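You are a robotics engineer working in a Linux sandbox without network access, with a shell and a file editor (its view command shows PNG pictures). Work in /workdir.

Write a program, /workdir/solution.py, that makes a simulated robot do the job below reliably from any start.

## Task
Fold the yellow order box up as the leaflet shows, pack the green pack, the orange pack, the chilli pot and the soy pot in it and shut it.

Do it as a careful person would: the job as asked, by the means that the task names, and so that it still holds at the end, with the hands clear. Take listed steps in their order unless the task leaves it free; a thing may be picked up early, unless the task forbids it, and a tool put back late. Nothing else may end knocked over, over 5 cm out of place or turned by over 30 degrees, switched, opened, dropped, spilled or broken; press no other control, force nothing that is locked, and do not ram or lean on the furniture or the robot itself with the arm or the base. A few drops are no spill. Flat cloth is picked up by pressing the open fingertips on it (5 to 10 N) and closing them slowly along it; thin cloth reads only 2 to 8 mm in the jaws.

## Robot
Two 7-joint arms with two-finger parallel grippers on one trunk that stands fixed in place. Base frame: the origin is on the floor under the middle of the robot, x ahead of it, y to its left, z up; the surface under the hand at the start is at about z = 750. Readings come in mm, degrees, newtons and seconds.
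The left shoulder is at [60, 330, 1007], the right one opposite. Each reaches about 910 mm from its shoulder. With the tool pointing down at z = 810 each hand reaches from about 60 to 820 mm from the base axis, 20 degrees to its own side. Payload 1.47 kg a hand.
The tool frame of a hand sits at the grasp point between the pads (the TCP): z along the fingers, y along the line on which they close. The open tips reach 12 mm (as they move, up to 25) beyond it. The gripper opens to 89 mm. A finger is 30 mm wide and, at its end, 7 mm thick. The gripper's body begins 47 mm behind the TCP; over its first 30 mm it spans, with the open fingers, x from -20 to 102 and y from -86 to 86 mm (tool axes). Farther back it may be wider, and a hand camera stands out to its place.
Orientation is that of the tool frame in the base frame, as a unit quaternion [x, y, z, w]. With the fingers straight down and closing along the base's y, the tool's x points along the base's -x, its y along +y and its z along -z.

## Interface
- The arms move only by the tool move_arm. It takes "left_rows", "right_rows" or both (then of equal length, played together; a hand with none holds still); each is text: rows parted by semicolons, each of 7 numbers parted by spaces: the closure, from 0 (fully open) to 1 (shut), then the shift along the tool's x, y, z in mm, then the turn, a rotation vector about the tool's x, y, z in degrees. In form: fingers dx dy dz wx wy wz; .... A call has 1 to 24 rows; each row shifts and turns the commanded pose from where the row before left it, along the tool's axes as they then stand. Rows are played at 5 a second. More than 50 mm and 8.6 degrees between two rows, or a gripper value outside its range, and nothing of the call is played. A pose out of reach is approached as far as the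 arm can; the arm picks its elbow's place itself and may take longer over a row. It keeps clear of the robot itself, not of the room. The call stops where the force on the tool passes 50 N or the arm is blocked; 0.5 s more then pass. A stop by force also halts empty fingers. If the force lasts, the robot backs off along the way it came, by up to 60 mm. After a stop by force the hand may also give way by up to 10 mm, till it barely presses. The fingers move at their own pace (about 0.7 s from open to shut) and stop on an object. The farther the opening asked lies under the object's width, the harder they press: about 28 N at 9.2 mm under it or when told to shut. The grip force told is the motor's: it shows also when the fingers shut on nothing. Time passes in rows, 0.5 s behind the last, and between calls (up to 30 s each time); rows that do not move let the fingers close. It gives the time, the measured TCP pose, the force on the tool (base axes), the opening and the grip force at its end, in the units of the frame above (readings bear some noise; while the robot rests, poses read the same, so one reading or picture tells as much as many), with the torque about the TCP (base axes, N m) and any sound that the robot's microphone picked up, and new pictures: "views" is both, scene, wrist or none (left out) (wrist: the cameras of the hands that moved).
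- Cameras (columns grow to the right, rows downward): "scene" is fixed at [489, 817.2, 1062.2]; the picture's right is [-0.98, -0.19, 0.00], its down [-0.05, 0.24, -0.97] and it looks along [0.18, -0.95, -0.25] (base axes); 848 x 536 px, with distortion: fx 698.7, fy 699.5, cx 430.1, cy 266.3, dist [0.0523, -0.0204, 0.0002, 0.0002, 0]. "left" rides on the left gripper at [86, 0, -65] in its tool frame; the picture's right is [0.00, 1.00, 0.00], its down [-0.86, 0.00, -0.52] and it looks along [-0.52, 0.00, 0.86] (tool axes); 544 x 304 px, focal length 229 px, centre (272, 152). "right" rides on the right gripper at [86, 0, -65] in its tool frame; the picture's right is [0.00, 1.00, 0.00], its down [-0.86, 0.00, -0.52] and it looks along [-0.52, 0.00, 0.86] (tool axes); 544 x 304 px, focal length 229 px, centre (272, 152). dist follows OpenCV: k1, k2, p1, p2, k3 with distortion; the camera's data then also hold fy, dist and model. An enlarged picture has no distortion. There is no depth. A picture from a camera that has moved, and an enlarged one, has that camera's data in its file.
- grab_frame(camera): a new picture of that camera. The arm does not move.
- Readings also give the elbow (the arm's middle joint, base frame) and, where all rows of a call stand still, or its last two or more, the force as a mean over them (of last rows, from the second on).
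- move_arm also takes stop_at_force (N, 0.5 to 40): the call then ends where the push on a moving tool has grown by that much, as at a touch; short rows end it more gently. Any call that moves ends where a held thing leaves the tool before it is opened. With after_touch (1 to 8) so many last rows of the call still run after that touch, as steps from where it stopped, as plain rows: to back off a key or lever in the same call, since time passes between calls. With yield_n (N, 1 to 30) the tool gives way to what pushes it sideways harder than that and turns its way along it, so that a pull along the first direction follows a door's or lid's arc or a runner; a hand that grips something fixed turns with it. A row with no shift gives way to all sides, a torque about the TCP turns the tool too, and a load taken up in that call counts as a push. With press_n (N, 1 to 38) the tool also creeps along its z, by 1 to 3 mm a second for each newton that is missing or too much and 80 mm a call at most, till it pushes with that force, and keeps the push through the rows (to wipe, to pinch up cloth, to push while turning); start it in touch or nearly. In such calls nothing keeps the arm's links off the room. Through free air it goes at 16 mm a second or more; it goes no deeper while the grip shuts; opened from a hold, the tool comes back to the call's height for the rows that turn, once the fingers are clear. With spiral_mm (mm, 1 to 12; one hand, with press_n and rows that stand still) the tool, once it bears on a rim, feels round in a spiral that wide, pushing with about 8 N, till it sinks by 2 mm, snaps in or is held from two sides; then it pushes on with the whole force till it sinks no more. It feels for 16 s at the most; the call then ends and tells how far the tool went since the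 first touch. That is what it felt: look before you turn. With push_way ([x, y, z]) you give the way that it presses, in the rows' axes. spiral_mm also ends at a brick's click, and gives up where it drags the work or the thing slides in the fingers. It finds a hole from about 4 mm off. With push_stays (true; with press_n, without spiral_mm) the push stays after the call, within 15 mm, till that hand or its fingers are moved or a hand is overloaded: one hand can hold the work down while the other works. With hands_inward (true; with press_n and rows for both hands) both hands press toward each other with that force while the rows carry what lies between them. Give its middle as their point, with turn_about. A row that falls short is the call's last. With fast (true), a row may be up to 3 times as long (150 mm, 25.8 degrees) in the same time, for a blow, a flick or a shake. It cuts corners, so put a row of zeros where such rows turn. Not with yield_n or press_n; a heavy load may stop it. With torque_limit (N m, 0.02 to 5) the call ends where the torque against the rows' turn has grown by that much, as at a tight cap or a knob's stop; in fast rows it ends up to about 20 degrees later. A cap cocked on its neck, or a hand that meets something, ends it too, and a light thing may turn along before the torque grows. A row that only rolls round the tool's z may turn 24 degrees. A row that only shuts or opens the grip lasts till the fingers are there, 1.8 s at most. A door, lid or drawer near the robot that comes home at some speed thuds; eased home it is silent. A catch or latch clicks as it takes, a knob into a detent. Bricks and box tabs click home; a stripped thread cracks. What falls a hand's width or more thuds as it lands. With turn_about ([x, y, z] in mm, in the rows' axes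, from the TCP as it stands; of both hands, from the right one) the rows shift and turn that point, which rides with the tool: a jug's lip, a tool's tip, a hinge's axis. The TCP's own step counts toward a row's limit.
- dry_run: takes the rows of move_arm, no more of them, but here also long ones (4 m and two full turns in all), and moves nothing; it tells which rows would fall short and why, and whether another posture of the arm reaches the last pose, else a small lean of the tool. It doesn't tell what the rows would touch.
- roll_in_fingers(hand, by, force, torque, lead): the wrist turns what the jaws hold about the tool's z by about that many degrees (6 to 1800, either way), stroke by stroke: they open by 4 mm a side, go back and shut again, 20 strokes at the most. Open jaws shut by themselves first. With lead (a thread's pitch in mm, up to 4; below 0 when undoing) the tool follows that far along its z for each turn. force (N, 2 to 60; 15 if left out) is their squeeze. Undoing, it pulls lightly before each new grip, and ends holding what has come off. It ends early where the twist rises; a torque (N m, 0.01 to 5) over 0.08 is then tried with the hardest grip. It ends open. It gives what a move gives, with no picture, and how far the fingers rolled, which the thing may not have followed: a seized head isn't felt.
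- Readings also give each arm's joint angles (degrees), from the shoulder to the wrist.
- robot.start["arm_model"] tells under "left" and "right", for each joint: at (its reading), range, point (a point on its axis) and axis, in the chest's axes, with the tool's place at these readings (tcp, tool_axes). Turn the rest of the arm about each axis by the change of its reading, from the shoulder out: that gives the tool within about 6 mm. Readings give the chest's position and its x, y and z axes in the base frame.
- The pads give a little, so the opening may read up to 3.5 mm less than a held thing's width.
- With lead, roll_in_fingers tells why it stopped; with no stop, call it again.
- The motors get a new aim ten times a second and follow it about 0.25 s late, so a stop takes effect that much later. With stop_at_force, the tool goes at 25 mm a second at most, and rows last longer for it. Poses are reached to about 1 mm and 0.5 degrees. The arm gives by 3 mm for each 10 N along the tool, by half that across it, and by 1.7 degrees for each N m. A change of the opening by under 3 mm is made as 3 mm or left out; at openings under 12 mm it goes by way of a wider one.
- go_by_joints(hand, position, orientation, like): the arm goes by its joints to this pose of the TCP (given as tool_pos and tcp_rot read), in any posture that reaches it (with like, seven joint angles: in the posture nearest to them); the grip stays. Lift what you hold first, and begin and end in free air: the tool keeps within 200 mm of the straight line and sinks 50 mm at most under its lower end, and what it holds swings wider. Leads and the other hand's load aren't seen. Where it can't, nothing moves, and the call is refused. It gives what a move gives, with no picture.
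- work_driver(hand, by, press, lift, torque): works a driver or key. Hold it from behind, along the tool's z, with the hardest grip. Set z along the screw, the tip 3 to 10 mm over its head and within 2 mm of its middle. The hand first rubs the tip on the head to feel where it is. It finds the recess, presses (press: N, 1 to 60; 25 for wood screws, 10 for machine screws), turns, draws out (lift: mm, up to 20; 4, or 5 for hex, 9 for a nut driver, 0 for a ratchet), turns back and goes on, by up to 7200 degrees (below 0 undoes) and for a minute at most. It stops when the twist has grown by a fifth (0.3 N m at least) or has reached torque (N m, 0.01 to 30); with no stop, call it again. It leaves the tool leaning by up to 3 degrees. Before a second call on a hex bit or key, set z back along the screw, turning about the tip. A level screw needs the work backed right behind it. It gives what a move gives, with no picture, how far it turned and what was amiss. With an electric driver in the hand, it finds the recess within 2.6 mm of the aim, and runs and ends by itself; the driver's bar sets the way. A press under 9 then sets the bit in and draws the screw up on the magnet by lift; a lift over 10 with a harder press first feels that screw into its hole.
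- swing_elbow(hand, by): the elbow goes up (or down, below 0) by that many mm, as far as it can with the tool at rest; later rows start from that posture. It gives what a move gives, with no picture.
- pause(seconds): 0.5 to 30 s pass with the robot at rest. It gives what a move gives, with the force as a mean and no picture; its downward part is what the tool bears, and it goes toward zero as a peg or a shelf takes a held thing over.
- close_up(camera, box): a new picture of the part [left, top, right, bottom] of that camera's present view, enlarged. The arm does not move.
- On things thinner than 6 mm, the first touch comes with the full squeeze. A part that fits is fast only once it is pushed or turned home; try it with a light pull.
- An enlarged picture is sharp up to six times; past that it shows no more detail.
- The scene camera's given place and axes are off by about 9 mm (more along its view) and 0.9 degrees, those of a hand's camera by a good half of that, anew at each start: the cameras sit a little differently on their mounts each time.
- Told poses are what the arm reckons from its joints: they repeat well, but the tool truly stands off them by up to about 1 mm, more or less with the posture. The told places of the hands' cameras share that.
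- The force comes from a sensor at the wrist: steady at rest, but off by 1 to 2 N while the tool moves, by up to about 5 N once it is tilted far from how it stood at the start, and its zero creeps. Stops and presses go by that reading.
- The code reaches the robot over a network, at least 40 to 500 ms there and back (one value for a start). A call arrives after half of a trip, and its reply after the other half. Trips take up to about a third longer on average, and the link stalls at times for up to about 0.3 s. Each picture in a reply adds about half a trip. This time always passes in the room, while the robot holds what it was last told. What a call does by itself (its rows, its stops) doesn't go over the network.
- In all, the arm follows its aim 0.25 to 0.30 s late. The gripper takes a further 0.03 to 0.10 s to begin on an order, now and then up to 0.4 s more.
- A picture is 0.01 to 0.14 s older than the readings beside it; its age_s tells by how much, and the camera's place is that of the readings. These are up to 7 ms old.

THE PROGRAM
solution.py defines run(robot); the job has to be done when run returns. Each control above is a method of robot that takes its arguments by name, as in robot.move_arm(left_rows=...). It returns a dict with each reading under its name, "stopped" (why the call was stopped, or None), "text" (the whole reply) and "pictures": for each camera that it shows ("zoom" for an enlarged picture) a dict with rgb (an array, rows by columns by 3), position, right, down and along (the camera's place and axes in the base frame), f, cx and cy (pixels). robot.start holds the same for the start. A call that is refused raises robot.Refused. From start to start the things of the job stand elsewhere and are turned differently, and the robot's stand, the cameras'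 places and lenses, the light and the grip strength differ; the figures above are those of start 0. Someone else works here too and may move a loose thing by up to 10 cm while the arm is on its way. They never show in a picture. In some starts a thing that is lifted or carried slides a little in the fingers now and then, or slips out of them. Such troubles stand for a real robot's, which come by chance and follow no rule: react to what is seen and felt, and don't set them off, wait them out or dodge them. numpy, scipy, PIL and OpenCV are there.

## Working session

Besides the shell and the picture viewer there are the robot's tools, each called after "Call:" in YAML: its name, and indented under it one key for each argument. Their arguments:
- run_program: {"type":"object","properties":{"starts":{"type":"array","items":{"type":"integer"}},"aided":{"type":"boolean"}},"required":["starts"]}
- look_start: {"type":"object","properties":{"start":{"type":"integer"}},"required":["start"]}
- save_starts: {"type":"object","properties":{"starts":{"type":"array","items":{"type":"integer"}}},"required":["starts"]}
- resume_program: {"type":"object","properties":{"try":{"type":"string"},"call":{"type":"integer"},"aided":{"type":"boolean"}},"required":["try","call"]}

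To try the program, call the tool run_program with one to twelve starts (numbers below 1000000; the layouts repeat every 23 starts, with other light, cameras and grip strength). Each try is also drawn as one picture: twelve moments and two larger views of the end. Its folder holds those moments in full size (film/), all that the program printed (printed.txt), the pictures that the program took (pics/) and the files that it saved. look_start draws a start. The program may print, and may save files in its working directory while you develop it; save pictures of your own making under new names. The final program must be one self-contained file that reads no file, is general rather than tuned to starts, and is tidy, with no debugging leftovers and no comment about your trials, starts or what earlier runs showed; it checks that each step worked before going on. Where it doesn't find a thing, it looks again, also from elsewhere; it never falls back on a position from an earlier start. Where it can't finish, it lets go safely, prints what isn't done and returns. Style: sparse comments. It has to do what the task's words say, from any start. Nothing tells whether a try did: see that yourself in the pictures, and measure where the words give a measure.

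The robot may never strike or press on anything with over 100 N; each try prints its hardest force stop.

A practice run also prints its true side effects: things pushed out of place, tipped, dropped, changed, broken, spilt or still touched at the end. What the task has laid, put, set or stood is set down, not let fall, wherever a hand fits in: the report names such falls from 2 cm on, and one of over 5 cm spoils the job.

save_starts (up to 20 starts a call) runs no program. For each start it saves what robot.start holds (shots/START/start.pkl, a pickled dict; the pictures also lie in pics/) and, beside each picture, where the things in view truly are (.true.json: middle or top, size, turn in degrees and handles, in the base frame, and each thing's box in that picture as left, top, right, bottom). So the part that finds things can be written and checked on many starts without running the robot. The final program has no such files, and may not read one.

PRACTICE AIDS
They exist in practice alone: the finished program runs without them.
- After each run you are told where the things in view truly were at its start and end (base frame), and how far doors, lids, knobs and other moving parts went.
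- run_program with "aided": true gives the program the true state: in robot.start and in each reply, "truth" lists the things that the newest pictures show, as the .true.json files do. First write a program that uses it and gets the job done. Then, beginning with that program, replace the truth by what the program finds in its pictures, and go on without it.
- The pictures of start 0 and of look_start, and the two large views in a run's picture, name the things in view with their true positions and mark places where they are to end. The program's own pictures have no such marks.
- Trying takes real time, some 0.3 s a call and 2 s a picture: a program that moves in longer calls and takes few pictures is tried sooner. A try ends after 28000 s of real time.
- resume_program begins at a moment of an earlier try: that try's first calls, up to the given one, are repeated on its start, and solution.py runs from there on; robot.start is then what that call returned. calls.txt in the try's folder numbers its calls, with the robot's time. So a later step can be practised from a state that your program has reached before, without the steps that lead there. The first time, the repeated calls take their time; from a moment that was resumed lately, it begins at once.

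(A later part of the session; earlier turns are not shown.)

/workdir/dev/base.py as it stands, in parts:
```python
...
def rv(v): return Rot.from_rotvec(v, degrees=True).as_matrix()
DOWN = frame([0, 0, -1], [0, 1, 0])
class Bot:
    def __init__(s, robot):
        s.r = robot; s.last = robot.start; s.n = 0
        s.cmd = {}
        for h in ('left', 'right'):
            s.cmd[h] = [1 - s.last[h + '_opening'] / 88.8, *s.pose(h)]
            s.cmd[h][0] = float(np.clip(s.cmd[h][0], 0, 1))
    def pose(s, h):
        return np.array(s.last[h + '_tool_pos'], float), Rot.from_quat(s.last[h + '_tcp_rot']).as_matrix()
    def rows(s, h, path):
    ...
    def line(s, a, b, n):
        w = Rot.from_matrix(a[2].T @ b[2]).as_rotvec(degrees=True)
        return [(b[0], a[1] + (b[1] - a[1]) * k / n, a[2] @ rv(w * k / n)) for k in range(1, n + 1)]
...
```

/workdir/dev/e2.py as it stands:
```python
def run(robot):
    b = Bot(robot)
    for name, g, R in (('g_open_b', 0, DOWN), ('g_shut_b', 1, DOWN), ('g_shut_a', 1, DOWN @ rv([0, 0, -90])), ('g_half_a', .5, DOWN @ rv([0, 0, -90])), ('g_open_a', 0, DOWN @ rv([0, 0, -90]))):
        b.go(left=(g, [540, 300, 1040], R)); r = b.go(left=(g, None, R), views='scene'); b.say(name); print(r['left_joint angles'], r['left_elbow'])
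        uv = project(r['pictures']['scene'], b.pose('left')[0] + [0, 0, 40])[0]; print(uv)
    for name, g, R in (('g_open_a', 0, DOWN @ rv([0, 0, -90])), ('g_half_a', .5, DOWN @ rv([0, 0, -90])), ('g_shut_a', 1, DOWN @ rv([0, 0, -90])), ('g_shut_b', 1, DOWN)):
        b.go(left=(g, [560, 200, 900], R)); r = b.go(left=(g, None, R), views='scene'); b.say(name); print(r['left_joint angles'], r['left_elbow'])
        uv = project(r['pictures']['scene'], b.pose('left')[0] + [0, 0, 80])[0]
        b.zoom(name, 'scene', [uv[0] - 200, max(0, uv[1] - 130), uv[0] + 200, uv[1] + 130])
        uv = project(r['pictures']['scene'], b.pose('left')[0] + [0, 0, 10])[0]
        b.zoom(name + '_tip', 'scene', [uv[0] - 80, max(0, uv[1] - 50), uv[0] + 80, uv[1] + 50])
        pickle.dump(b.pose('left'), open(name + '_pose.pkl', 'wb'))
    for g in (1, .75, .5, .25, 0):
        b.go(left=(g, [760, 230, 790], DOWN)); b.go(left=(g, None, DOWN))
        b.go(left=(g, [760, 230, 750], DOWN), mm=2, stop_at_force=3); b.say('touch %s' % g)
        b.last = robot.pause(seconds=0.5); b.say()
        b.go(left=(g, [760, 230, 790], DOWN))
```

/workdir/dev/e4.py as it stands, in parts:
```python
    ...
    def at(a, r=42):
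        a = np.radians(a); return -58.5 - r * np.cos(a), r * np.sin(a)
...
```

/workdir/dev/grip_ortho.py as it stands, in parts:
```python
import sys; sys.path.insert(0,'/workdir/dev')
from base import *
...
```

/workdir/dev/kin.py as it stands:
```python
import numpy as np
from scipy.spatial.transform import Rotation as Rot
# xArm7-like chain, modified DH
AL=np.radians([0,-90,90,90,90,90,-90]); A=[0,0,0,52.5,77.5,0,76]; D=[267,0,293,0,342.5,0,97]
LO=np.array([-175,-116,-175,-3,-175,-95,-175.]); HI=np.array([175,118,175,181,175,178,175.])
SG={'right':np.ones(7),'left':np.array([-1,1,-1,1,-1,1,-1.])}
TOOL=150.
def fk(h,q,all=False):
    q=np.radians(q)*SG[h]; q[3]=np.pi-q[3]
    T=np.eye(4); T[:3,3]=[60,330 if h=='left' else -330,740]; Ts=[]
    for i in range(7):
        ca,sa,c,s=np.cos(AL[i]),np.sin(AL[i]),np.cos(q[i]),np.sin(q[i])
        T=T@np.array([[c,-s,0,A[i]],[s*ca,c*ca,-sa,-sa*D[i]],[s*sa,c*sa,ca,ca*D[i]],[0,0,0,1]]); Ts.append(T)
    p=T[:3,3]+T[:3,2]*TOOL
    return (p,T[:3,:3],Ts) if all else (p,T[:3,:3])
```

Call:
run_program:
  starts: [36]
  aided: true

```text
start 36: the program ran to its end; ended at 86 s after 46 calls; force stops 0; side effects: order box is still touched; picture: runs/007_start36/film.png
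truly, at the start (base frame, mm): yellow order box middle [567.0, 32.0, 751.0], turned -98.0 degrees; green pack middle [517.0, 317.0, 764.0], turned -77.0 degrees; yellow order box inside top [571.0, 32.0, 752.0], turned -98.0 degrees; orange pack middle [537.0, -335.0, 764.0], turned -116.0 degrees; chilli pot middle [674.0, 298.0, 764.0], turned -80.0 degrees; soy pot middle [646.0, -359.0, 764.0], turned -61.0 degrees; yellow order box left front ear middle [501.0, 165.0, 751.0], turned to -0.0 degrees (shut 90.0, open 0.0); yellow order box front wall middle [481.0, 45.0, 751.0], turned to 0.0 degrees (shut 90.0, open 0.0); yellow order box left outer wall middle [586.0, 158.0, 751.0], turned to -0.0 degrees (shut 90.0, open 0.0); yellow order box left wall top middle [590.0, 189.0, 751.0], turned to 0.0 degrees (shut 90.0, open 0.0); yellow order box left inner wall middle [595.0, 219.0, 751.0], turned to 0.0 degrees (shut 90.0, open 0.0); yellow order box right inner wall middle [539.0, -154.0, 751.0], turned to 0.0 degrees (shut 90.0, open 0.0); yellow order box right front ear middle [465.0, -75.0, 751.0], turned to -0.0 degrees (shut 90.0, open 0.0); yellow order box right wall top middle [544.0, -124.0, 751.0], turned to 0.0 degrees (shut 90.0, open 0.0); yellow order box right outer wall middle [548.0, -93.0, 751.0], turned to -0.0 degrees (shut 90.0, open 0.0); yellow order box left back ear middle [670.0, 140.0, 751.0], turned to 0.0 degrees (shut 90.0, open 0.0)
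truly, at the end (base frame, mm): yellow order box middle [481.0, 9.0, 751.0], turned -93.0 degrees; green pack middle [517.0, 317.0, 764.0], turned -77.0 degrees; yellow order box inside top [485.0, 8.0, 752.0], turned -93.0 degrees; orange pack middle [537.0, -335.0, 764.0], turned -116.0 degrees; chilli pot middle [674.0, 298.0, 764.0], turned -80.0 degrees; soy pot middle [646.0, -359.0, 764.0], turned -61.0 degrees; yellow order box left front ear middle [419.0, 132.0, 777.0], turned to -16.7 degrees (shut 90.0, open 0.0); yellow order box right outer wall middle [475.0, -118.0, 751.0], turned to 0.0 degrees (shut 90.0, open 0.0); yellow order box front wall middle [420.0, 12.0, 779.0], turned to 85.0 degrees (shut 90.0, open 0.0); yellow order box right back ear middle [561.0, -117.0, 751.0], turned to 0.1 degrees (shut 90.0, open 0.0); yellow order box back wall middle [568.0, 4.0, 751.0], turned to 0.0 degrees (shut 90.0, open 0.0); yellow order box right wall top middle [473.0, -149.0, 751.0], turned to 0.0 degrees (shut 90.0, open 0.0); yellow order box right front ear middle [405.0, -108.0, 777.0], turned to -22.6 degrees (shut 90.0, open 0.0); yellow order box left outer wall middle [487.0, 136.0, 751.0], turned to -0.0 degrees (shut 90.0, open 0.0); yellow order box right inner wall middle [472.0, -179.0, 751.0], turned to -0.0 degrees (shut 90.0, open 0.0); yellow order box left wall top middle [489.0, 166.0, 751.0], turned to 0.0 degrees (shut 90.0, open 0.0)
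truly, parts that move: yellow order box left front ear turns from 90 (shut) to 0 (open) degrees: -0 at the start, -38.1 to 0.1 on the way, -16.7 at the end; yellow order box front wall turns from 90 (shut) to 0 (open) degrees: 0 at the start, 0 to 155.7 on the way, 85 at the end; yellow order box left outer wall turns from 90 (shut) to 0 (open) degrees: -0 at the start, -0 to 0.1 on the way, -0 at the end; yellow order box left wall top turns from 90 (shut) to 0 (open) degrees: 0 at the start, 0 to 0 on the way, 0 at the end; yellow order box left inner wall turns from 90 (shut) to 0 (open) degrees: 0 at the start, 0 to 0 on the way, 0 at the end; yellow order box right inner wall turns from 90 (shut) to 0 (open) degrees: 0 at the start, 0 to 0 on the way, -0 at the end; yellow order box right front ear turns from 90 (shut) to 0 (open) degrees: -0 at the start, -50.2 to -0 on the way, -22.6 at the end; yellow order box right wall top turns from 90 (shut) to 0 (open) degrees: 0 at the start, 0 to 0 on the way, 0 at the end
 t 8.9 | l [399.7, 249.7, 950.3] F[0.4, -0.3, 0.1] o0.0 | r [503.7, 1.5, 760.8] F[7.0, 1.1, 20.9] o91.2
   stopped: stopped in row 1 (right hand): the held thing left the tool; the commanded pose is now the measured one
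{'name': 'yellow order box', 'centre': [476.0, 7.0, 751.0], 'size': [196.0, 117.0, 2.0], 'yaw': -92.0, 'tilt': 0, 'foot_top_z': [750.0, 752.0]}
hold t 12.5 | l [399.6, 249.7, 950.4] F[0.3, -0.3, 0.0] o0.0 | r [494.1, -53.1, 772.1] F[-3.2, -1.2, 9.5] o62.8
```

```bash
cd /workdir; cat $(ls -d runs/* | tail -1)/log.txt
```

```text
moved {} F [0.4 0.3 0.1] [476.0, 7.0, 751.0] -92.0 0
under {} F [ 0.1 -1.5 -0.3] [478.0, 8.0, 751.0] -92.0 0
20 {'front wall': 25.8} F [ 0.4 -2.2 -2. ] [480.0, 8.0, 751.0] -93.0 0
0 {'front wall': 13.8} F [ 0.8 -1.6 -0.6] [480.0, 8.0, 751.0] -93.0 0
40 {'front wall': 39.6} F [-0.7 -3.  -1.2] [480.0, 8.0, 751.0] -93.0 0
10 {'front wall': 19.6} F [ 0.2 -0.4 -0.3] [480.0, 8.0, 751.0] -93.0 0
70 {'front wall': 63.2} F [ 1.4 -2.6 -2. ] [481.0, 8.0, 751.0] -93.0 0
30 {'front wall': 33.0} F [ 0.3 -0.5 -0.3] [481.0, 8.0, 751.0] -93.0 0
100 {'front wall': 93.8} F [ 0.5 -2.8  1.3] [481.0, 8.0, 751.0] -93.0 0
40 {'front wall': 46.8} F [ 0.2 -0.4 -0.2] [481.0, 9.0, 751.0] -93.0 0
100 {'front wall': 92.6} F [ 1.4 -2.8 -0.8] [481.0, 9.0, 751.0] -93.0 0
130 {'front wall': 126.5} F [ 0.3 -1.2  1.8] [481.0, 9.0, 751.0] -93.0 0
60 {'front wall': 64.9} F [ 0.5 -0.4 -0.3] [481.0, 9.0, 751.0] -93.0 0
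150 {'left front ear': -12.8, 'front wall': 144.5, 'right front ear': -12.8} F [-1.2 -2.8  6. ] [481.0, 9.0, 751.0] -93.0 0
70 {'front wall': 75.6} F [ 0.5 -0.4 -0.1] [481.0, 9.0, 751.0] -93.0 0
170 {'left front ear': -38.1, 'front wall': 155.7, 'right front ear': -50.2} F [-3.3 -8.6 21. ] [481.0, 9.0, 751.0] -93.0 0
70 {'left front ear': -16.7, 'front wall': 85.0, 'right front ear': -22.6} F [ 0.3 -0.2 -0.2] [481.0, 9.0, 751.0] -93.0 0
20 s {'left front ear': -16.7, 'front wall': 85.0, 'right front ear': -22.6} F [ 0.2 -0.2 -0.2] [481.0, 9.0, 751.0] -93.0 0
```

```bash
cd /workdir
grep -A1 -E "^g_" runs/004_start36/printed.txt | grep -E "^\[1|^\[-|^\[[0-9]" | grep -v "^\[[0-9.]* [0-9. ]*\]$" | head -12; python3 -c "
import pickle;d=pickle.load(open('shots/36/start.pkl','rb'));print(d['left_joint angles'],d['left_tool_pos'])"
cat >> dev/kin.py <<'EOF'
def jac(h,q):
    p,R,Ts=fk(h,q,True); s=SG[h].copy(); s[3]*=-1
    J=np.zeros((6,7))
    for i,T in enumerate(Ts):
        a=T[:3,2]*s[i]; J[:3,i]=np.cross(a,p-T[:3,3])/1000; J[3:,i]=a
    return p,R,J
def track(h,q,p,R,w=np.ones(7),it=8):
    q=np.array(q,float)
    for _ in range(it):
        p0,R0,J=jac(h,q); e=np.r_[(p-p0)/1000,Rot.from_matrix(R@R0.T).as_rotvec()]
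        Jw=J*w; q+=np.degrees(w*(Jw.T@np.linalg.solve(Jw@Jw.T+1e-6*np.eye(6),e)))
    return q
EOF
python3 -c "
import sys; sys.path.insert(0,'dev')
from kin import *; from base import *
np.set_printoptions(precision=1,suppress=True)
d=pickle.load(open('shots/36/start.pkl','rb'));q=np.array(d['left_joint angles'])
b=Bot.__new__(Bot)
for p,R in (([540,300,1040],DOWN),([540,300,1040],DOWN@rv([0,0,-90])),([560,200,900],DOWN@rv([0,0,-90])),([560,200,900],DOWN)):
    for _,pp,RR in b.line([0,*fk('left',q)],[0,np.array(p),R],20): q=track('left',q,pp,RR)
    print(q)
"
```

```text
[108.4, -45.0, -76.4, 101.4, -43.5, 91.3, -143.9] [170.8, 502.0, 1223.1]
[108.4, -45.0, -76.4, 101.4, -43.5, 91.3, -143.9] [170.8, 502.0, 1223.1]
[101.7, -24.2, -84.2, 103.5, -24.7, 80.2, -67.5] [135.1, 432.0, 1276.0]
[101.7, -24.2, -84.2, 103.5, -24.7, 80.2, -67.5] [135.1, 432.0, 1276.0]
[101.7, -24.2, -84.2, 103.5, -24.7, 80.2, -67.5] [135.1, 432.0, 1276.0]
[132.7, -32.4, -108.3, 110.6, -35.0, 63.1, -51.2] [212.0, 422.0, 1245.9]
[132.7, -32.4, -108.3, 110.6, -35.0, 63.1, -51.2] [212.0, 422.0, 1245.9]
[132.7, -32.4, -108.3, 110.6, -35.0, 63.1, -51.2] [212.0, 422.0, 1245.9]
[128.0, -48.3, -95.9, 108.7, -50.8, 73.2, -131.6] [238.0, 473.0, 1198.1]
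[39.8, -13.0, -13.5, 118.9, -3.2, 73.8, -152.4] [435.7, 156.9, 1036.0]
[  30.7    0.3  -27.2  104.5    0.2   75.2 -176.5]
[ 30.9   0.3 -27.4 104.5   0.2  75.2 -86.5]
[ 35.3  13.8 -22.2 112.3   6.3  55.1 -79.9]
[  26.5   13.1  -12.8  112.4    3.5   54.9 -167.9]
```

```bash
cd /workdir; ls dev runs
python3 -c "
import pickle
for s in range(40):
    d=pickle.load(open(f'shots/{s}/start.pkl','rb'))
    if s%23 in (2,3,7,8,13,14,21): print(s,d['right_joint angles'],d['right_elbow'],d['right_tool_pos'])"
```

```text
dev:
base.py
e1.py
e2.py
e3.py
e4.py
grip_ortho.py
kin.py
ortho.py

runs:
003_start7
004_start36
005_start36
006_start36
007_start36
2 [83.4, -18.5, -51.9, 122.6, -15.4, 69.8, -141.5] [94.0, -395.9, 1295.1] [437.9, -149.2, 1000.0]
3 [85.6, -23.7, -51.3, 117.4, -18.7, 78.5, -139.3] [94.0, -420.1, 1288.9] [434.0, -161.3, 1045.5]
7 [83.5, -18.3, -51.9, 122.5, -15.3, 69.7, -141.6] [93.9, -396.1, 1294.9] [438.1, -148.2, 1000.2]
8 [47.6, -17.2, -10.2, 118.3, -3.1, 78.7, -141.5] [42.1, -363.9, 1301.7] [378.2, -101.2, 1064.0]
13 [82.2, -25.7, -51.4, 126.1, -20.9, 71.7, -139.5] [88.3, -432.0, 1284.9] [427.9, -177.2, 1000.0]
14 [42.2, -8.3, -13.5, 118.6, -2.1, 69.4, -150.5] [74.0, -332.9, 1304.0] [444.9, -127.2, 1009.5]
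21 [30.0, -6.1, -0.5, 111.2, -0.1, 74.8, -150.4] [78.8, -320.1, 1303.8] [449.8, -109.2, 1042.2]
25 [80.1, -33.3, -47.4, 123.6, -24.1, 81.2, -138.3] [75.9, -466.0, 1271.0] [414.0, -205.7, 1041.9]
26 [80.7, -30.7, -46.1, 117.2, -21.7, 85.5, -139.3] [77.8, -453.0, 1278.0] [418.2, -198.7, 1075.7]
30 [43.7, -13.2, -5.0, 113.5, -1.1, 79.6, -140.9] [52.2, -344.2, 1304.0] [384.1, -76.4, 1071.9]
31 [23.3, -1.9, 4.1, 109.1, 0.1, 72.7, -152.7] [98.0, -310.0, 1301.8] [476.5, -113.6, 1027.2]
36 [81.6, -30.1, -47.5, 119.1, -21.9, 82.8, -138.9] [81.0, -451.0, 1278.0] [420.9, -193.1, 1059.9]
37 [47.9, -19.1, -11.1, 118.6, -3.6, 80.1, -142.0] [36.0, -372.0, 1301.1] [375.0, -112.5, 1071.3]
```

```bash
cd /workdir; cat > dev/lib.py <<'EOF'
import numpy as np
import cv2
from scipy.optimize import least_squares
from scipy.spatial.transform import Rotation as Rot

LEFT, RIGHT = -1, 1
NAME = {LEFT: 'left', RIGHT: 'right'}
FULL = 88.8


class Failed(Exception):
    pass


def turn(v):
    return Rot.from_rotvec(v, degrees=True).as_matrix()


def turn_of(R):
    return Rot.from_matrix(R).as_rotvec(degrees=True)


def sind(a):
    return np.sin(np.radians(a))


def cosd(a):
    return np.cos(np.radians(a))


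def wrap(a):
    return (a + 180) % 360 - 180


# ---------------------------------------------------------------- the blank
# Box frame: origin on the table under the middle of the floor, x to the right, y toward the lid.

CARD = 2.0
HALF_X, HALF_Y, WALL = 98.3, 58.4, 57.0


def blank_panels():
    """name: (parent, point on the crease, axis of the crease, outline as it lies flat)"""
    def both(half):
        return half + [(-x, y) for x, y in reversed(half)]
    corner = [(62 + 24 * cosd(a), 258.5 + 24 * sind(a)) for a in (0, 22.5, 45, 67.5, 90)]
    panels = {
        'floor': (None, (0, 0), (1, 0), both([(98.3, -58.4), (98.3, 58.4)])),
        'front': ('floor', (0, -58.4), (-1, 0), both([(96.8, -115.4), (96.8, -58.4)])),
        'back': ('floor', (0, 58.4), (1, 0), both([(96.0, 58.4), (96.0, 115.2)])),
        'lid': ('back', (0, 115.2), (1, 0), both([(90.5, 115.2), (90.5, 230.3)])),
        'tuck': ('lid', (0, 230.3), (1, 0), both([(86, 230.3)] + corner)),
    }
    ear = [(96, 60.6), (147, 60.6), (151.3, 64.5), (151.3, 98.5), (126, 112), (96, 114)]
    wing = [(90, 117.5), (97, 118.7), (105, 122), (114, 129), (126, 145), (139.3, 167.5), (139.3, 208.5), (90, 226)]
    for s in (LEFT, RIGHT):
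        for name, parent, x, shape in (
                ('front ear', 'front', 96, [(x, -y) for x, y in reversed(ear)]),
                ('back ear', 'back', 96, ear),
                ('wing', 'lid', 90, wing),
                ('outer', 'floor', 98.3, [(98.3, -60), (155.3, -60), (155.3, 60), (98.3, 60)]),
                ('top', ('outer', s), 155.3, [(155.3, -57), (160, -57), (160, 57), (155.3, 57)]),
                ('inner', ('top', s), 160, [(160, -56.5), (217, -53.5), (217, 53.5), (160, 56.5)])):
            outline = [(s * u, y) for u, y in shape]
            panels[name, s] = (parent, (s * x, 0), (0, -s), outline[::s])
    return panels


PANELS = blank_panels()


# ---------------------------------------------------------------- the arms

def reach(gap):
    """How far the fingertips stand beyond the TCP at this opening."""
    return np.sqrt(55 ** 2 - (gap / 2 - 8) ** 2) - 29.7


class Pose:
    """Opening, point midway between the fingertips, and tool axes."""

    def __init__(self, gap, tip, R):
        self.gap, self.tip, self.R = gap, np.array(tip, float), R

    @property
    def tcp(self):
        return self.tip - self.R[:, 2] * reach(self.gap)

    def moved(self, by=(0, 0, 0), gap=None):
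        return Pose(self.gap if gap is None else gap, self.tip + by, self.R)

    def toward(self, other, t):
        return Pose(self.gap + t * (other.gap - self.gap), self.tip + t * (other.tip - self.tip),
                    self.R @ turn(t * turn_of(self.R.T @ other.R)))


class Place:
    """A frame lying on the table; yaw is that of its x axis."""

    def __init__(self, x, y, z, yaw):
        self.origin, self.yaw, self.R = np.array([x, y, z], float), yaw, turn([0, 0, yaw])

    def world(self, p):
        return np.asarray(p, float) @ self.R.T + self.origin

    def local(self, p):
        return (np.asarray(p, float) - self.origin) @ self.R

    def pose(self, s, u, y, z, gap=0, cam=0, out=0, back=0, at=(0, 0)):
        """Hand pose for side s, with u = s * x. The camera points cam degrees outward from +y; the hand leans
        outward and toward +y. The point placed is `at`: (toward the camera, outward at cam = 0) from the tips' middle."""
        x = np.array([s * sind(cam), cosd(cam), 0])
        down = np.array([0, 0, -1.0])
        R = self.R @ turn([-back, s * out, 0]) @ np.column_stack([x, np.cross(down, x), down])
        return Pose(gap, self.world([s * u, y, z]) - R @ [at[0], s * at[1], 0], R)


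def arm_frames(s, q):
    """Frames of the seven joints and of the TCP at joint readings q."""
    a = np.radians(q) * [s, 1, s, 1, s, 1, s]
    a[3] = np.pi - a[3]
    T = np.eye(4)
    T[:3, 3] = 60, -330 * s, 740
    frames = []
    for t, ca, sa, r, d in zip(a, (1, 0, 0, 0, 0, 0, 0), (0, -1, 1, 1, 1, 1, -1), (0, 0, 0, 52.5, 77.5, 0, 76),
                               (267, 0, 293, 0, 342.5, 0, 97)):
        c, n = np.cos(t), np.sin(t)
        T = T @ np.array([[c, -n, 0, r], [n * ca, c * ca, -sa, -sa * d], [n * sa, c * sa, ca, ca * d], [0, 0, 0, 1]])
        frames.append(T)
    tool = T.copy()
    tool[:3, 3] += 150 * T[:3, 2]
    return frames + [tool]


class Arms:
    def __init__(self, robot):
        self.robot, self.now = robot, dict(robot.start)
        self.aim = {s: self.measured(s) for s in NAME}

    def read(self, s, what):
        return np.array(self.now[NAME[s] + '_' + what], float)

    def measured(self, s, gap=None):
        gap = min(float(self.read(s, 'opening')), FULL) if gap is None else gap
        R = Rot.from_quat(self.read(s, 'tcp_rot')).as_matrix()
        return Pose(gap, self.read(s, 'tool_pos') + R[:, 2] * reach(gap), R)

    def rows(self, s, poses):
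        last, rows = self.aim[s], []
        for p in poses:
            row = [np.clip(1 - p.gap / FULL, 0, 1), *last.R.T @ (p.tcp - last.tcp), *turn_of(last.R.T @ p.R)]
            rows.append(' '.join('%.4f' % v for v in row))
            last = p
        return '; '.join(rows)

    def sample(self, s, keys, step):
        """Row poses along straight legs through the key poses."""
        last, poses = self.aim[s], []
        for key in keys:
            w = turn_of(last.R.T @ key.R)
            spin = np.linalg.norm(w) / (20 if np.hypot(w[0], w[1]) < 1e-3 and step > 25 else 8)
            n = max(np.linalg.norm(key.tcp - last.tcp) / step, spin, abs(key.gap - last.gap) / max(step, 10))
            n = max(1, int(np.ceil(n - 1e-6)))
            poses += [last.toward(key, k / n) for k in range(1, n + 1)]
            last = key
        return poses

    def move(self, ways, step=40, **options):
        """Takes each hand in `ways` through its key poses; returns why it stopped early, or None."""
        plans = {s: self.sample(s, keys if isinstance(keys, list) else [keys], step) for s, keys in ways.items()}
        n = max(map(len, plans.values()))
        plans = {s: p + p[-1:] * (n - len(p)) for s, p in plans.items()}
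        for i in range(0, n, 24):
            part = {s: p[i:i + 24] for s, p in plans.items()}
            reply = self.robot.move_arm(**{NAME[s] + '_rows': self.rows(s, p) for s, p in part.items()}, **options)
            self.now.update(reply)
            for s, p in part.items():
                self.aim[s] = self.measured(s, p[-1].gap) if reply['stopped'] else p[-1]
            if reply['stopped']:
                return reply['stopped']
        return None
EOF
cat > dev/sim.py <<'EOF'
# rough local replica of the box and two floating grippers, for checking geometry
import sys; sys.path.insert(0,'/workdir/dev')
import mujoco, copy
from lib import *
from PIL import Image
def nm(k): return k if isinstance(k,str) else NAME[k[1]]+' '+k[0]
def V(a): return ' '.join('%.6f'%v for v in np.ravel(a))
class Sim:
    class Refused(Exception): pass
    def __init__(s, x=460, y=0, yaw=-90, edge=387, keep=.55, m0=.13, mu=.9, mucard=.4, items=None):
        s.keep, s.m0 = keep, m0; meshes=[]; s.edge=edge
        def mesh(n,pts): meshes.append(f'<mesh name="{n}" vertex="{V(np.array(pts)/1000)}"/>'); return n
        def body(k):
            par,h,ax,o=PANELS[k]; ph=PANELS[par][1] if par else (0,0); n=nm(k)
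            o=np.array(o,float)-h
            g=f'<geom name="{n}" type="mesh" mesh="{mesh(n,[(a,b,z) for a,b in o for z in (-1,1)])}" density="200" friction="{mucard}" contype="1" conaffinity="1"/>'
            kids=''.join(body(c) for c in PANELS if PANELS[c][0]==k)
            if par is None: return f'<body name="floor" pos="{x/1e3} {y/1e3} .751" euler="0 0 {yaw}"><freejoint/>{g}{kids}</body>'
            return f'<body name="{n}" pos="{V(np.r_[np.subtract(h,ph),0]/1000)}"><joint name="{n}" axis="{ax[0]} {ax[1]} 0" range="-120 178" armature="3e-6" damping="6e-4"/>{g}{kids}</body>'
        box=body('floor'); hands=''; act=''; eq=''
        def bx(n,c,h,e='0 0 0',f=.5): return f'<geom name="{n}" type="box" pos="{V(np.array(c)/1e3)}" size="{V(np.array(h)/1e3)}" euler="{e}" mass="0.01" friction="{f}" contype="{ct}" conaffinity="{ca}"/>'
        def hull(n,p,f=.5): return f'<geom name="{n}" type="mesh" mesh="{mesh(n,p)}" mass="0.01" friction="{f}" contype="{ct}" conaffinity="{ca}"/>'
        for h,(ct,ca) in zip('LR',((2,5),(4,3))):
            fs=''
            for k,q in (('a',1),('b',-1)):
                pl=[(a*xx,q*yy,zz) for a in (1,-1) for xx,zz in ((15.5,-47),(15.5,-3),(14.6,-.9),(12.5,0)) for yy in (0,6.5)]
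                fs+=f'<body name="{h}{k}"><inertial pos="0 0 0" mass=".1" diaginertia="1e-4 1e-4 1e-4"/><joint name="{h}{k}y" type="slide" axis="0 {q} 0" damping="80" armature="1"/><joint name="{h}{k}z" type="slide" axis="0 0 1" stiffness="50000" damping="300" armature="1"/>'+hull(f'{h} tip{k}',pl,mu)+bx(f'{h} thick{k}',(0,q*9.7,-28),(9,3.3,15),f=mu)+hull(f'{h} knuckle{k}',[(xx,q*yy,zz) for xx in (-14,14) for yy,zz in ((4,-41),(16,-41),(16,-52),(4,-73))])+hull(f'{h} link{k}',[(xx,q*yy,zz) for xx in (-7,7) for yy,zz in ((16,-43),(50,-64),(48,-80),(10,-75))])+'</body>'
                act+=f'<position name="{h}{k}" joint="{h}{k}y" kp="6000" forcerange="-28 28"/>'
            eq+=f'<joint joint1="{h}ay" joint2="{h}by"/>'
            hands+=f'<body name="{h}"><inertial pos="0 0 0" mass="3" diaginertia=".01 .01 .01"/>'+''.join(f'<joint name="{h}{i}" type="slide" axis="{V(np.eye(3)[i])}" stiffness="{k}" damping="250"/>' for i,k in enumerate((6600,6600,3300)))+f'<joint name="{h}r" type="ball" stiffness="34" damping="1.2"/>'
            hands+=hull(f'{h} body',[(a*xx,b*yy,zz) for a in (1,-1) for b in (1,-1) for xx,yy,zz in ((24,50,-48),(27,52,-60),(38,46,-150),(38,38,-250))])+bx(f'{h} box',(-45,0,-104),(12,18,21))+bx(f'{h} cam',(96,0,-82),(14,16,14),'0 -31 0')+bx(f'{h} strut',(62,0,-108),(32,6,5),'0 -33 0')+fs+'</body>'
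        its=''
        for n,(ix,iy,iyaw) in (items or {}).items():
            g='type="box" size=".025 .042 .0145" mass=".08"' if 'pack' in n else 'type="cylinder" size=".02 .0145" mass=".025"'
            its+=f'<body name="{n}" pos="{ix/1e3} {iy/1e3} .7645" euler="0 0 {iyaw}"><freejoint/><geom name="{n}" {g} friction=".4"/></body>'
        s.items=list(items or {})
        xml=f'''<mujoco><option timestep="0.001" integrator="implicitfast" cone="elliptic" impratio="20" noslip_iterations="2"/><default><geom solref="0.003 1" solimp="0.98 0.999 0.0005"/></default><asset>{''.join(meshes)}</asset><worldbody>
<geom name="table" type="box" pos="{edge/1e3+.35} 0 .73" size=".35 .6 .02" friction=".33" priority="1"/><geom name="stand" type="box" pos="0 0 .7" size=".18 .4 .04"/>{box}{hands.replace('<body ','<body gravcomp="1" ')}{its}</worldbody><actuator>{act}</actuator><equality>{eq}</equality></mujoco>'''
        s.m=m=mujoco.MjModel.from_xml_string(xml); s.d=d=mujoco.MjData(m)
        s.keys=[k for k in PANELS if k!='floor']; s.j=np.array([m.joint(nm(k)).id for k in s.keys]); s.qa=m.jnt_qposadr[s.j]
        s.len=np.array([{'front':194,'back':192,'lid':181,'tuck':172}[k] if isinstance(k,str) else {'front ear':53,'back ear':53,'wing':108,'outer':120,'top':114,'inner':113}[k[0]] for k in s.keys])/194
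        s.hi=np.zeros(len(s.keys)); s.lo=s.hi.copy(); s.latch={LEFT:False,RIGHT:False}
        s.cmd={h:Pose(FULL,[400,-h*200,1030],Place(0,0,0,-90).pose(h,0,0,0).R) for h in NAME}
        for h in NAME: s.set(h,s.cmd[h].tcp,s.cmd[h].R,FULL,True)
        s.touch={}; s.frames=[]; s.creases(); mujoco.mj_step(m,d,50); s.start=s.reply()
    def set(s,h,p,R,gap,now=False):
        m,d,H=s.m,s.d,NAME[h][0].upper(); a=m.joint(H+'0').qposadr[0]
        v=np.r_[p/1e3,Rot.from_matrix(R).as_quat(scalar_first=True)]; m.qpos_spring[a:a+7]=v
        if now: d.qpos[a:a+7]=v
        for k in 'ab':
            d.actuator(H+k).ctrl=gap/2e3 if gap>.5 else -.005; b=m.joint(H+k+'y').qposadr[0]
            if now: d.qpos[b]=gap/2e3
            m.qpos_spring[b+1]=reach(d.qpos[b]*2e3)/1e3
            if now: d.qpos[b+1]=m.qpos_spring[b+1]
    def creases(s):
        q=np.degrees(s.d.qpos[s.qa]); s.hi=np.maximum(s.hi,q); s.lo=np.minimum(s.lo,q)
        f=lambda a:np.maximum(s.keep*a-3,.1*a)
        rest=f(s.hi)-f(-s.lo); a=np.maximum(np.maximum(s.hi,-s.lo),2)
        k=s.m0*s.len*np.tanh(a/14)/np.radians(a-f(a))
        for h in NAME:
            i=[s.keys.index((n,h)) for n in ('outer','top','inner')]
            if abs(q[i[0]]-90)<7 and abs(q[i[1]]+q[i[2]]-180)<5: s.latch[h]=True
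            if s.latch[h]: rest[i]=90; k[i]=3
        s.m.jnt_stiffness[s.j]=k; s.m.qpos_spring[s.qa]=np.radians(rest)
    def angles(s): return {nm(k):round(float(np.degrees(s.d.qpos[a])),1) for k,a in zip(s.keys,s.qa)}
    def place(s):
        b=s.d.body('floor'); R=b.xmat.reshape(3,3); return b.xpos*1e3, np.degrees(np.arctan2(R[1,0],R[0,0])), np.degrees(np.arccos(min(1,R[2,2])))
    def force(s,h):
        a=s.m.joint(NAME[h][0].upper()+'0'); return -(s.d.qfrc_passive[a.dofadr[0]:a.dofadr[0]+3]-s.d.qfrc_gravcomp[a.dofadr[0]:a.dofadr[0]+3])
    def reply(s,stopped=None):
        r={'stopped':stopped,'clock':round(s.d.time,1),'text':'','pictures':{}}
        for h,n in NAME.items():
            H=n[0].upper(); b=s.d.body(H)
            r.update({n+'_tool_pos':b.xpos*1e3,n+'_tcp_rot':b.xquat[[1,2,3,0]].copy(),n+'_force':s.force(h),n+'_opening':max(0,float(s.d.joint(H+'ay').qpos[0]*2e3)),n+'_finger_force':abs(float(s.d.actuator(H+'a').force[0])),n+'_wrist_torque':np.zeros(3)})
        c,yaw,tilt=s.place()
        r['truth']=[{'name':'yellow order box','centre':list(c),'yaw':yaw,'tilt':tilt}]+[{'name':k,'now':v} for k,v in s.angles().items()]
        for n in s.items:
            b=s.d.body(n); R=b.xmat.reshape(3,3); r['truth'].append({'name':n,'centre':list(b.xpos*1e3),'yaw':np.degrees(np.arctan2(R[1,0],R[0,0]))})
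        return r
    def tick(s):
        s.creases(); mujoco.mj_step(s.m,s.d,20); f=np.zeros(6); tot={}
        for i,g in enumerate(s.d.contact.geom):
            a,b=sorted((s.m.geom(g[0]).name,s.m.geom(g[1]).name))
            if a[0] in 'LR' or 'table' not in (a,b):
                mujoco.mj_contactForce(s.m,s.d,i,f); tot[a,b]=tot.get((a,b),0)+f[0]
        for k,v in tot.items(): s.touch[k]=max(s.touch.get(k,0),v)
    def move_arm(s,left_rows=None,right_rows=None,views=None,stop_at_force=None,**kw):
        rows={h:[np.array(r.split(),float) for r in t.split(';')] for h,t in ((LEFT,left_rows),(RIGHT,right_rows)) if t}
        f0={h:s.force(h).copy() for h in rows}; stopped=None
        for i in range(len(next(iter(rows.values())))):
            st={h:(s.cmd[h].tcp,s.cmd[h].R,s.cmd[h].gap) for h in rows}
            n=max(10,int(max(np.linalg.norm(r[i][1:4]) for r in rows.values())*2)) if stop_at_force else 10
            for h,r in rows.items(): assert np.linalg.norm(r[i][1:4])<=50 and (np.linalg.norm(r[i][4:])<=8.6 or np.abs(r[i][4:6]).max()<.01)
            for k in range(1,n+1):
                for h,r in rows.items():
                    p,R,g=st[h]; r=r[i]; t=k/n; g2=g+t*((1-r[0])*FULL-g); R2=R@turn(r[4:]*t); p2=p+R@r[1:4]*t
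                    s.cmd[h]=Pose(g2,p2+R2[:,2]*reach(g2),R2); s.set(h,p2,R2,g2)
                s.tick()
                if any(np.linalg.norm(s.force(h))>50 for h in rows): stopped='force'
                if stop_at_force and any(np.linalg.norm(s.force(h)-f0[h])>stop_at_force+.5 for h in rows) and (i or k>3): stopped='the force on the tool changed by as much as was asked'
                if stopped: break
            if stopped: break
        if stopped:
            for h in rows:
                b=s.d.body(NAME[h][0].upper()); c=s.cmd[h]; s.cmd[h]=Pose(c.gap,b.xpos*1e3+c.R[:,2]*reach(c.gap),c.R)
        return s.pause(.5,stopped)
    def pause(s,seconds,stopped=None):
        for _ in range(int(seconds*50)):
            for h,c in s.cmd.items(): s.set(h,c.tcp,c.R,c.gap)
            s.tick()
        return s.reply(stopped)
    def grab_frame(s,camera): return s.reply()
    def save(s): return (copy.copy(s.d),s.m.qpos_spring.copy(),s.hi.copy(),s.lo.copy(),dict(s.latch),dict(s.cmd))
    def load(s,t): s.d=copy.copy(t[0]); s.m.qpos_spring[:]=t[1]; s.hi,s.lo,s.latch,s.cmd=t[2].copy(),t[3].copy(),dict(t[4]),dict(t[5]); s.start=s.reply()
    def render(s,eye,look,f=520,w=400,h=320):
        eye=np.array(eye)/1e3; a=np.array(look)/1e3-eye; a/=np.linalg.norm(a); r=np.cross(a,[0,0,1]); r/=np.linalg.norm(r); dn=np.cross(a,r)
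        u,v=np.meshgrid((np.arange(w)-w/2)/f,(np.arange(h)-h/2)/f); D=(a+u[...,None]*r+v[...,None]*dn).reshape(-1,3); D/=np.linalg.norm(D,axis=1)[:,None]
        gid=np.zeros(w*h,np.int32); dist=np.zeros(w*h); nor=np.zeros(w*h*3)
        mujoco.mj_multiRay(s.m,s.d,eye,D.ravel(),None,1,-1,gid,dist,nor,w*h,5.)
        col=np.array([(90,120,220) if n[0]=='L' else (220,100,100) if n[0]=='R' else (170,170,170) if n in('table','stand') else (60,180,80) if n in s.items else (250,200,50) for n in (s.m.geom(i).name for i in range(s.m.ngeom))]+[(255,255,255)])
        im=col[gid]*(.55+.45*np.abs(nor.reshape(-1,3)@[-.45,.3,.84]))[:,None]; im=im.reshape(h,w,3); G=gid.reshape(h,w)
        im[1:,1:][(G[1:,1:]!=G[:-1,1:])|(G[1:,1:]!=G[1:,:-1])]*=.4
        return im.astype(np.uint8)
def sheet(frames,path,n=4):
    frames=list(frames); frames+=[frames[0]*0]*(-len(frames)%n)
    Image.fromarray(np.vstack([np.hstack(frames[i:i+n]) for i in range(0,len(frames),n)])).save(path)
EOF
python3 -c "
import sys,time; sys.path.insert(0,'dev')
from sim import *
s=Sim(); t=time.time(); s.pause(2); print(time.time()-t, s.place(), s.m.body('floor').subtreemass); t=time.time(); s.render([100,500,1200],[460,0,800]); print(time.time()-t)"
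```

```text
0.7355160713195801 (array([4.60000187e+02, 2.36999958e-05, 7.51011629e+02]), np.float64(-89.9999978675651), np.float64(0.01135384361708128)) [0.04825925]
0.0595240592956543
```

```bash
cd /workdir; cat > dev/ops.py <<'EOF'


# ---------------------------------------------------------------- the job

def arc(a0, a1, step=8):
    return np.linspace(a0, a1, int(np.ceil(abs(a1 - a0) / step)) + 1)


class Folder:
    def __init__(self, robot):
        self.arms = Arms(robot)
        self.box = None

    def P(self, *a, **k):
        return self.box.pose(*a, **k)

    def go(self, s, keys, step=40):
        stop = self.arms.move({s: keys}, step)
        if stop:
            raise Failed('the %s hand was stopped: %s' % (NAME[s], stop))

    def travel(self, s, goal, height=150):
        here = self.arms.aim[s]
        z = max(self.box.origin[2] + height, here.tip[2], goal.tip[2])
        self.go(s, [here.moved([0, 0, z - here.tip[2]]), goal.moved([0, 0, z - goal.tip[2]]), goal])

    def rest(self, s):
        self.travel(s, self.P(s, 230, -20, 170, 0, 45))

    def hold(self, s, u, y, gap=60, cam=0, out=0, sink=5, height=150):
        at = (13.5 * np.sign(out * cam), 0)
        self.travel(s, self.P(s, u, y, 14, gap, cam, out, at=at), height)
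        self.go(s, self.P(s, u, y, CARD - sink, gap, cam, out, at=at), 4)

    def let_go(self, s, by=20):
        self.go(s, self.arms.aim[s].moved([0, 0, by]), 8)

    def drag(self, s, grip, goal, cam=0):
        self.hold(s, s * grip[0], grip[1], cam=cam, sink=3.5)
        self.go(s, goal.pose(s, s * grip[0], grip[1], CARD - 3.5, 60, cam), 10)
        self.let_go(s)

    def scoop_front(self):
        """Puts the left hand's lower finger under the front wall's edge."""
        def finger(y, z, gap=60):
            return self.P(LEFT, 60, y, z, gap, 90, back=-40, at=(0, gap / 2))
        self.travel(LEFT, finger(-135, 18), 120)
        self.go(LEFT, finger(-100, -24), 12)
        return finger

    def start_back_crease(self):
        self.hold(RIGHT, 40, 88)
        finger = self.scoop_front()
        def carry(a, off=0):
            return finger(HALF_Y - (174 + off) * cosd(a) + 22 * sind(40), (174 + off) * sind(a) - 22 * cosd(40))
        self.go(LEFT, [carry(a) for a in arc(0, 62, 3)], 12)
        self.mark('lifted')
        self.go(LEFT, [carry(48, 5), carry(36, 15), carry(28, 50)], 15)
        self.go(LEFT, self.arms.aim[LEFT].moved(self.box.R @ [-60, 0, 40]))
        self.let_go(RIGHT, 60)
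        self.mark('let go')
        self.travel(RIGHT, self.P(RIGHT, 30, 32, 50, 60), 60)
        self.go(RIGHT, [self.P(RIGHT, 30, 32, 26, 60), self.P(RIGHT, 30, 25, CARD - 1, 60)], 6)
        self.let_go(RIGHT)

    def raise_front(self):
        self.hold(RIGHT, 60, 25, height=30)
        finger = self.scoop_front()
        keys = [finger(-HALF_Y - 57 * cosd(a) + 20 * sind(40), 57 * sind(a) - 20 * cosd(40)) for a in arc(0, 48)]
        keys += [finger(-HALF_Y - 41 * cosd(a) - 2 * sind(a), 1 + 41 * sind(a) - 2 * cosd(a), 40) for a in arc(60, 141)]
        self.go(LEFT, keys + keys[-1:], 8)
        self.mark('front pushed')
        self.go(LEFT, [finger(-58, 48, 40), finger(-95, 75, 40)], 10)
        self.let_go(RIGHT)

    def raise_back(self):
        self.hold(RIGHT, 172, 0, cam=90, out=18, height=100)
        def finger(a, u=66, r=202):
            return self.P(LEFT, u, HALF_Y + r * cosd(a) + 17 * sind(a), r * sind(a) - 17 * cosd(a), 0, 0, out=65)
        self.travel(LEFT, finger(17, 180), 130)
        self.go(LEFT, finger(17), 25)
        self.mark('under lid')
        self.go(LEFT, [finger(a) for a in arc(17, 150, 5)], 25)
        self.mark('back pushed')
        self.go(LEFT, [finger(a) for a in arc(150, 62, 8)] + [finger(62, 200)], 35)
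        self.let_go(RIGHT)
EOF
cat > dev/dbg.py <<'EOF'


def short(k): return k.replace('yellow order box ', '').replace('left ', 'L').replace('right ', 'R').replace(' wall', '').replace(' flap', '').replace('lid wing', 'wing').replace('front ear', 'fe').replace('back ear', 'be').replace('wall ', '')
class Dev(Folder):
    log = None; cams = ('scene',); ang = {}; shots = None
    def say(self, *a):
        if self.log is None: Dev.log = open('log.txt', 'w')
        print(*a, file=self.log, flush=True)
    def truth(self):
        T = {}
        for cam in self.cams:
            r = self.arms.robot.grab_frame(camera=cam)
            for t in r['truth']: T[t['name']] = t
            if cam == 'scene': self.scene = r
        return T
    def look(self):
        t = self.truth()['yellow order box']; self.box = Place(t['centre'][0], t['centre'][1], 750, t['yaw'])
    def mark(self, tag):
        R = self.arms.robot; T = self.truth(); t = T.get('yellow order box')
        A = {short(k): round(v['now']) for k, v in T.items() if 'now' in v}
        ch = ' '.join(f'{k}={v}' for k, v in A.items() if abs(v - self.ang.get(k, 0)) > 1); Dev.ang = {**self.ang, **{k: v for k, v in A.items() if abs(v - self.ang.get(k, 0)) > 1}}
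        s = f"{tag}: {ch} | " + (f"box {np.round(self.box.local(t['centre']) - [0, 0, 1]).astype(int)} {wrap(t['yaw'] - self.box.yaw):.0f} tilt {t['tilt']:.0f}" if t else '')
        for h in NAME:
            F = self.box.R.T @ self.arms.read(h, 'force')
            if np.linalg.norm(F) > 1.5: s += f" {NAME[h][0]}F{np.round(F).astype(int)}"
        if hasattr(R, 'touch'):
            s += ' | ' + ', '.join(f'{short(a)}/{short(b)} {v:.0f}' for (a, b), v in R.touch.items() if v > .05 and not (a[0] in 'LR' and 'tip' in a and v < 8)); R.touch = {}
            print(s)
            if self.shots is not None:
                im = R.render(self.box.world(self.eye), self.box.world(self.focus), self.zoom); cv2.putText(im, tag, (4, 14), 0, .5, (0, 0, 0)); self.shots.append(im)
        else:
            err = [np.linalg.norm(self.arms.measured(h, self.arms.aim[h].gap).tcp - self.arms.aim[h].tcp) for h in NAME]
            self.say(s, '| err', np.round(err).astype(int), 'J7', [round(self.arms.read(h, 'joint angles')[6]) for h in NAME], 'relb', round(self.arms.read(RIGHT, 'elbow')[1]), 't', round(self.arms.now['clock']))
    eye, focus, zoom = (-330, -420, 420), (0, 20, 50), 620
EOF
cat > dev/t1.py <<'EOF'
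import sys; sys.path.insert(0,'/workdir/dev')
from sim import *
import pickle
exec(open('/workdir/dev/ops.py').read()); exec(open('/workdir/dev/dbg.py').read())
if __name__=='__main__':
    S=Sim(387+85,0,-90); J=Dev(S); J.shots=[]; J.look()
    for op in (J.start_back_crease,J.raise_front,J.raise_back):
        op(); J.mark(op.__name__); J.look()
    pickle.dump(S.save(),open('/workdir/tmp/s1.pkl','wb'))
    sheet(J.shots,'/workdir/tmp/a.png')
EOF
time python3 dev/t1.py
```

```text
lifted: front=4 back=62 | box [ 0 32 53] -0 tilt 63 rF[ 0  3 18] | R tipa/back 9, R tipb/back 9
let go: front=0 back=26 | box [ 0  6 26] -0 tilt 26 | R tipa/back 9, R tipb/back 9
start_back_crease:  | box [ 0 -1  0] -0 tilt 0 | 
front pushed: front=136 Lfe=-2 Rfe=-2 | box [0 1 0] -1 tilt 0 lF[1 0 6] rF[ 0  2 16] | R tipa/floor 11, R tipb/floor 13, Rfe/Router 4, floor/Lfe 9, floor/Rfe 9, Lfe/Louter 4
raise_front: front=71 Lfe=0 Rfe=0 | box [0 1 0] -1 tilt 0 | floor/Lfe 8, floor/Rfe 8, R tipa/floor 11, R tipb/floor 12, Lfe/Louter 4, Rfe/Router 4
under lid:  | box [0 0 0] -0 tilt 0 rF[-2  0 15] | R tipa/Rinner 9, R tipb/Rinner 9
back pushed: back=131 lid=22 tuck=3 Rbe=-2 Rwing=-2 | box [ 0 -6  0] 2 tilt 0 rF[-2  0 15] | R tipa/Rinner 10, R tipb/Rinner 11, Rfe/Router 0, R box/Rwing 3, Lbe/Louter 1, floor/Lbe 0, floor/Rbe 0
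raise_back: back=100 lid=15 tuck=0 Rbe=-6 Rwing=2 | box [ -2 -14   6] -1 tilt 6 | floor/Lbe 1, floor/Rbe 0, Lbe/Louter 0, R tipa/Rinner 8, R tipb/Rinner 10, R box/Rwing 1
real	0m13.649s
user	0m13.650s
sys	0m0.094s
```

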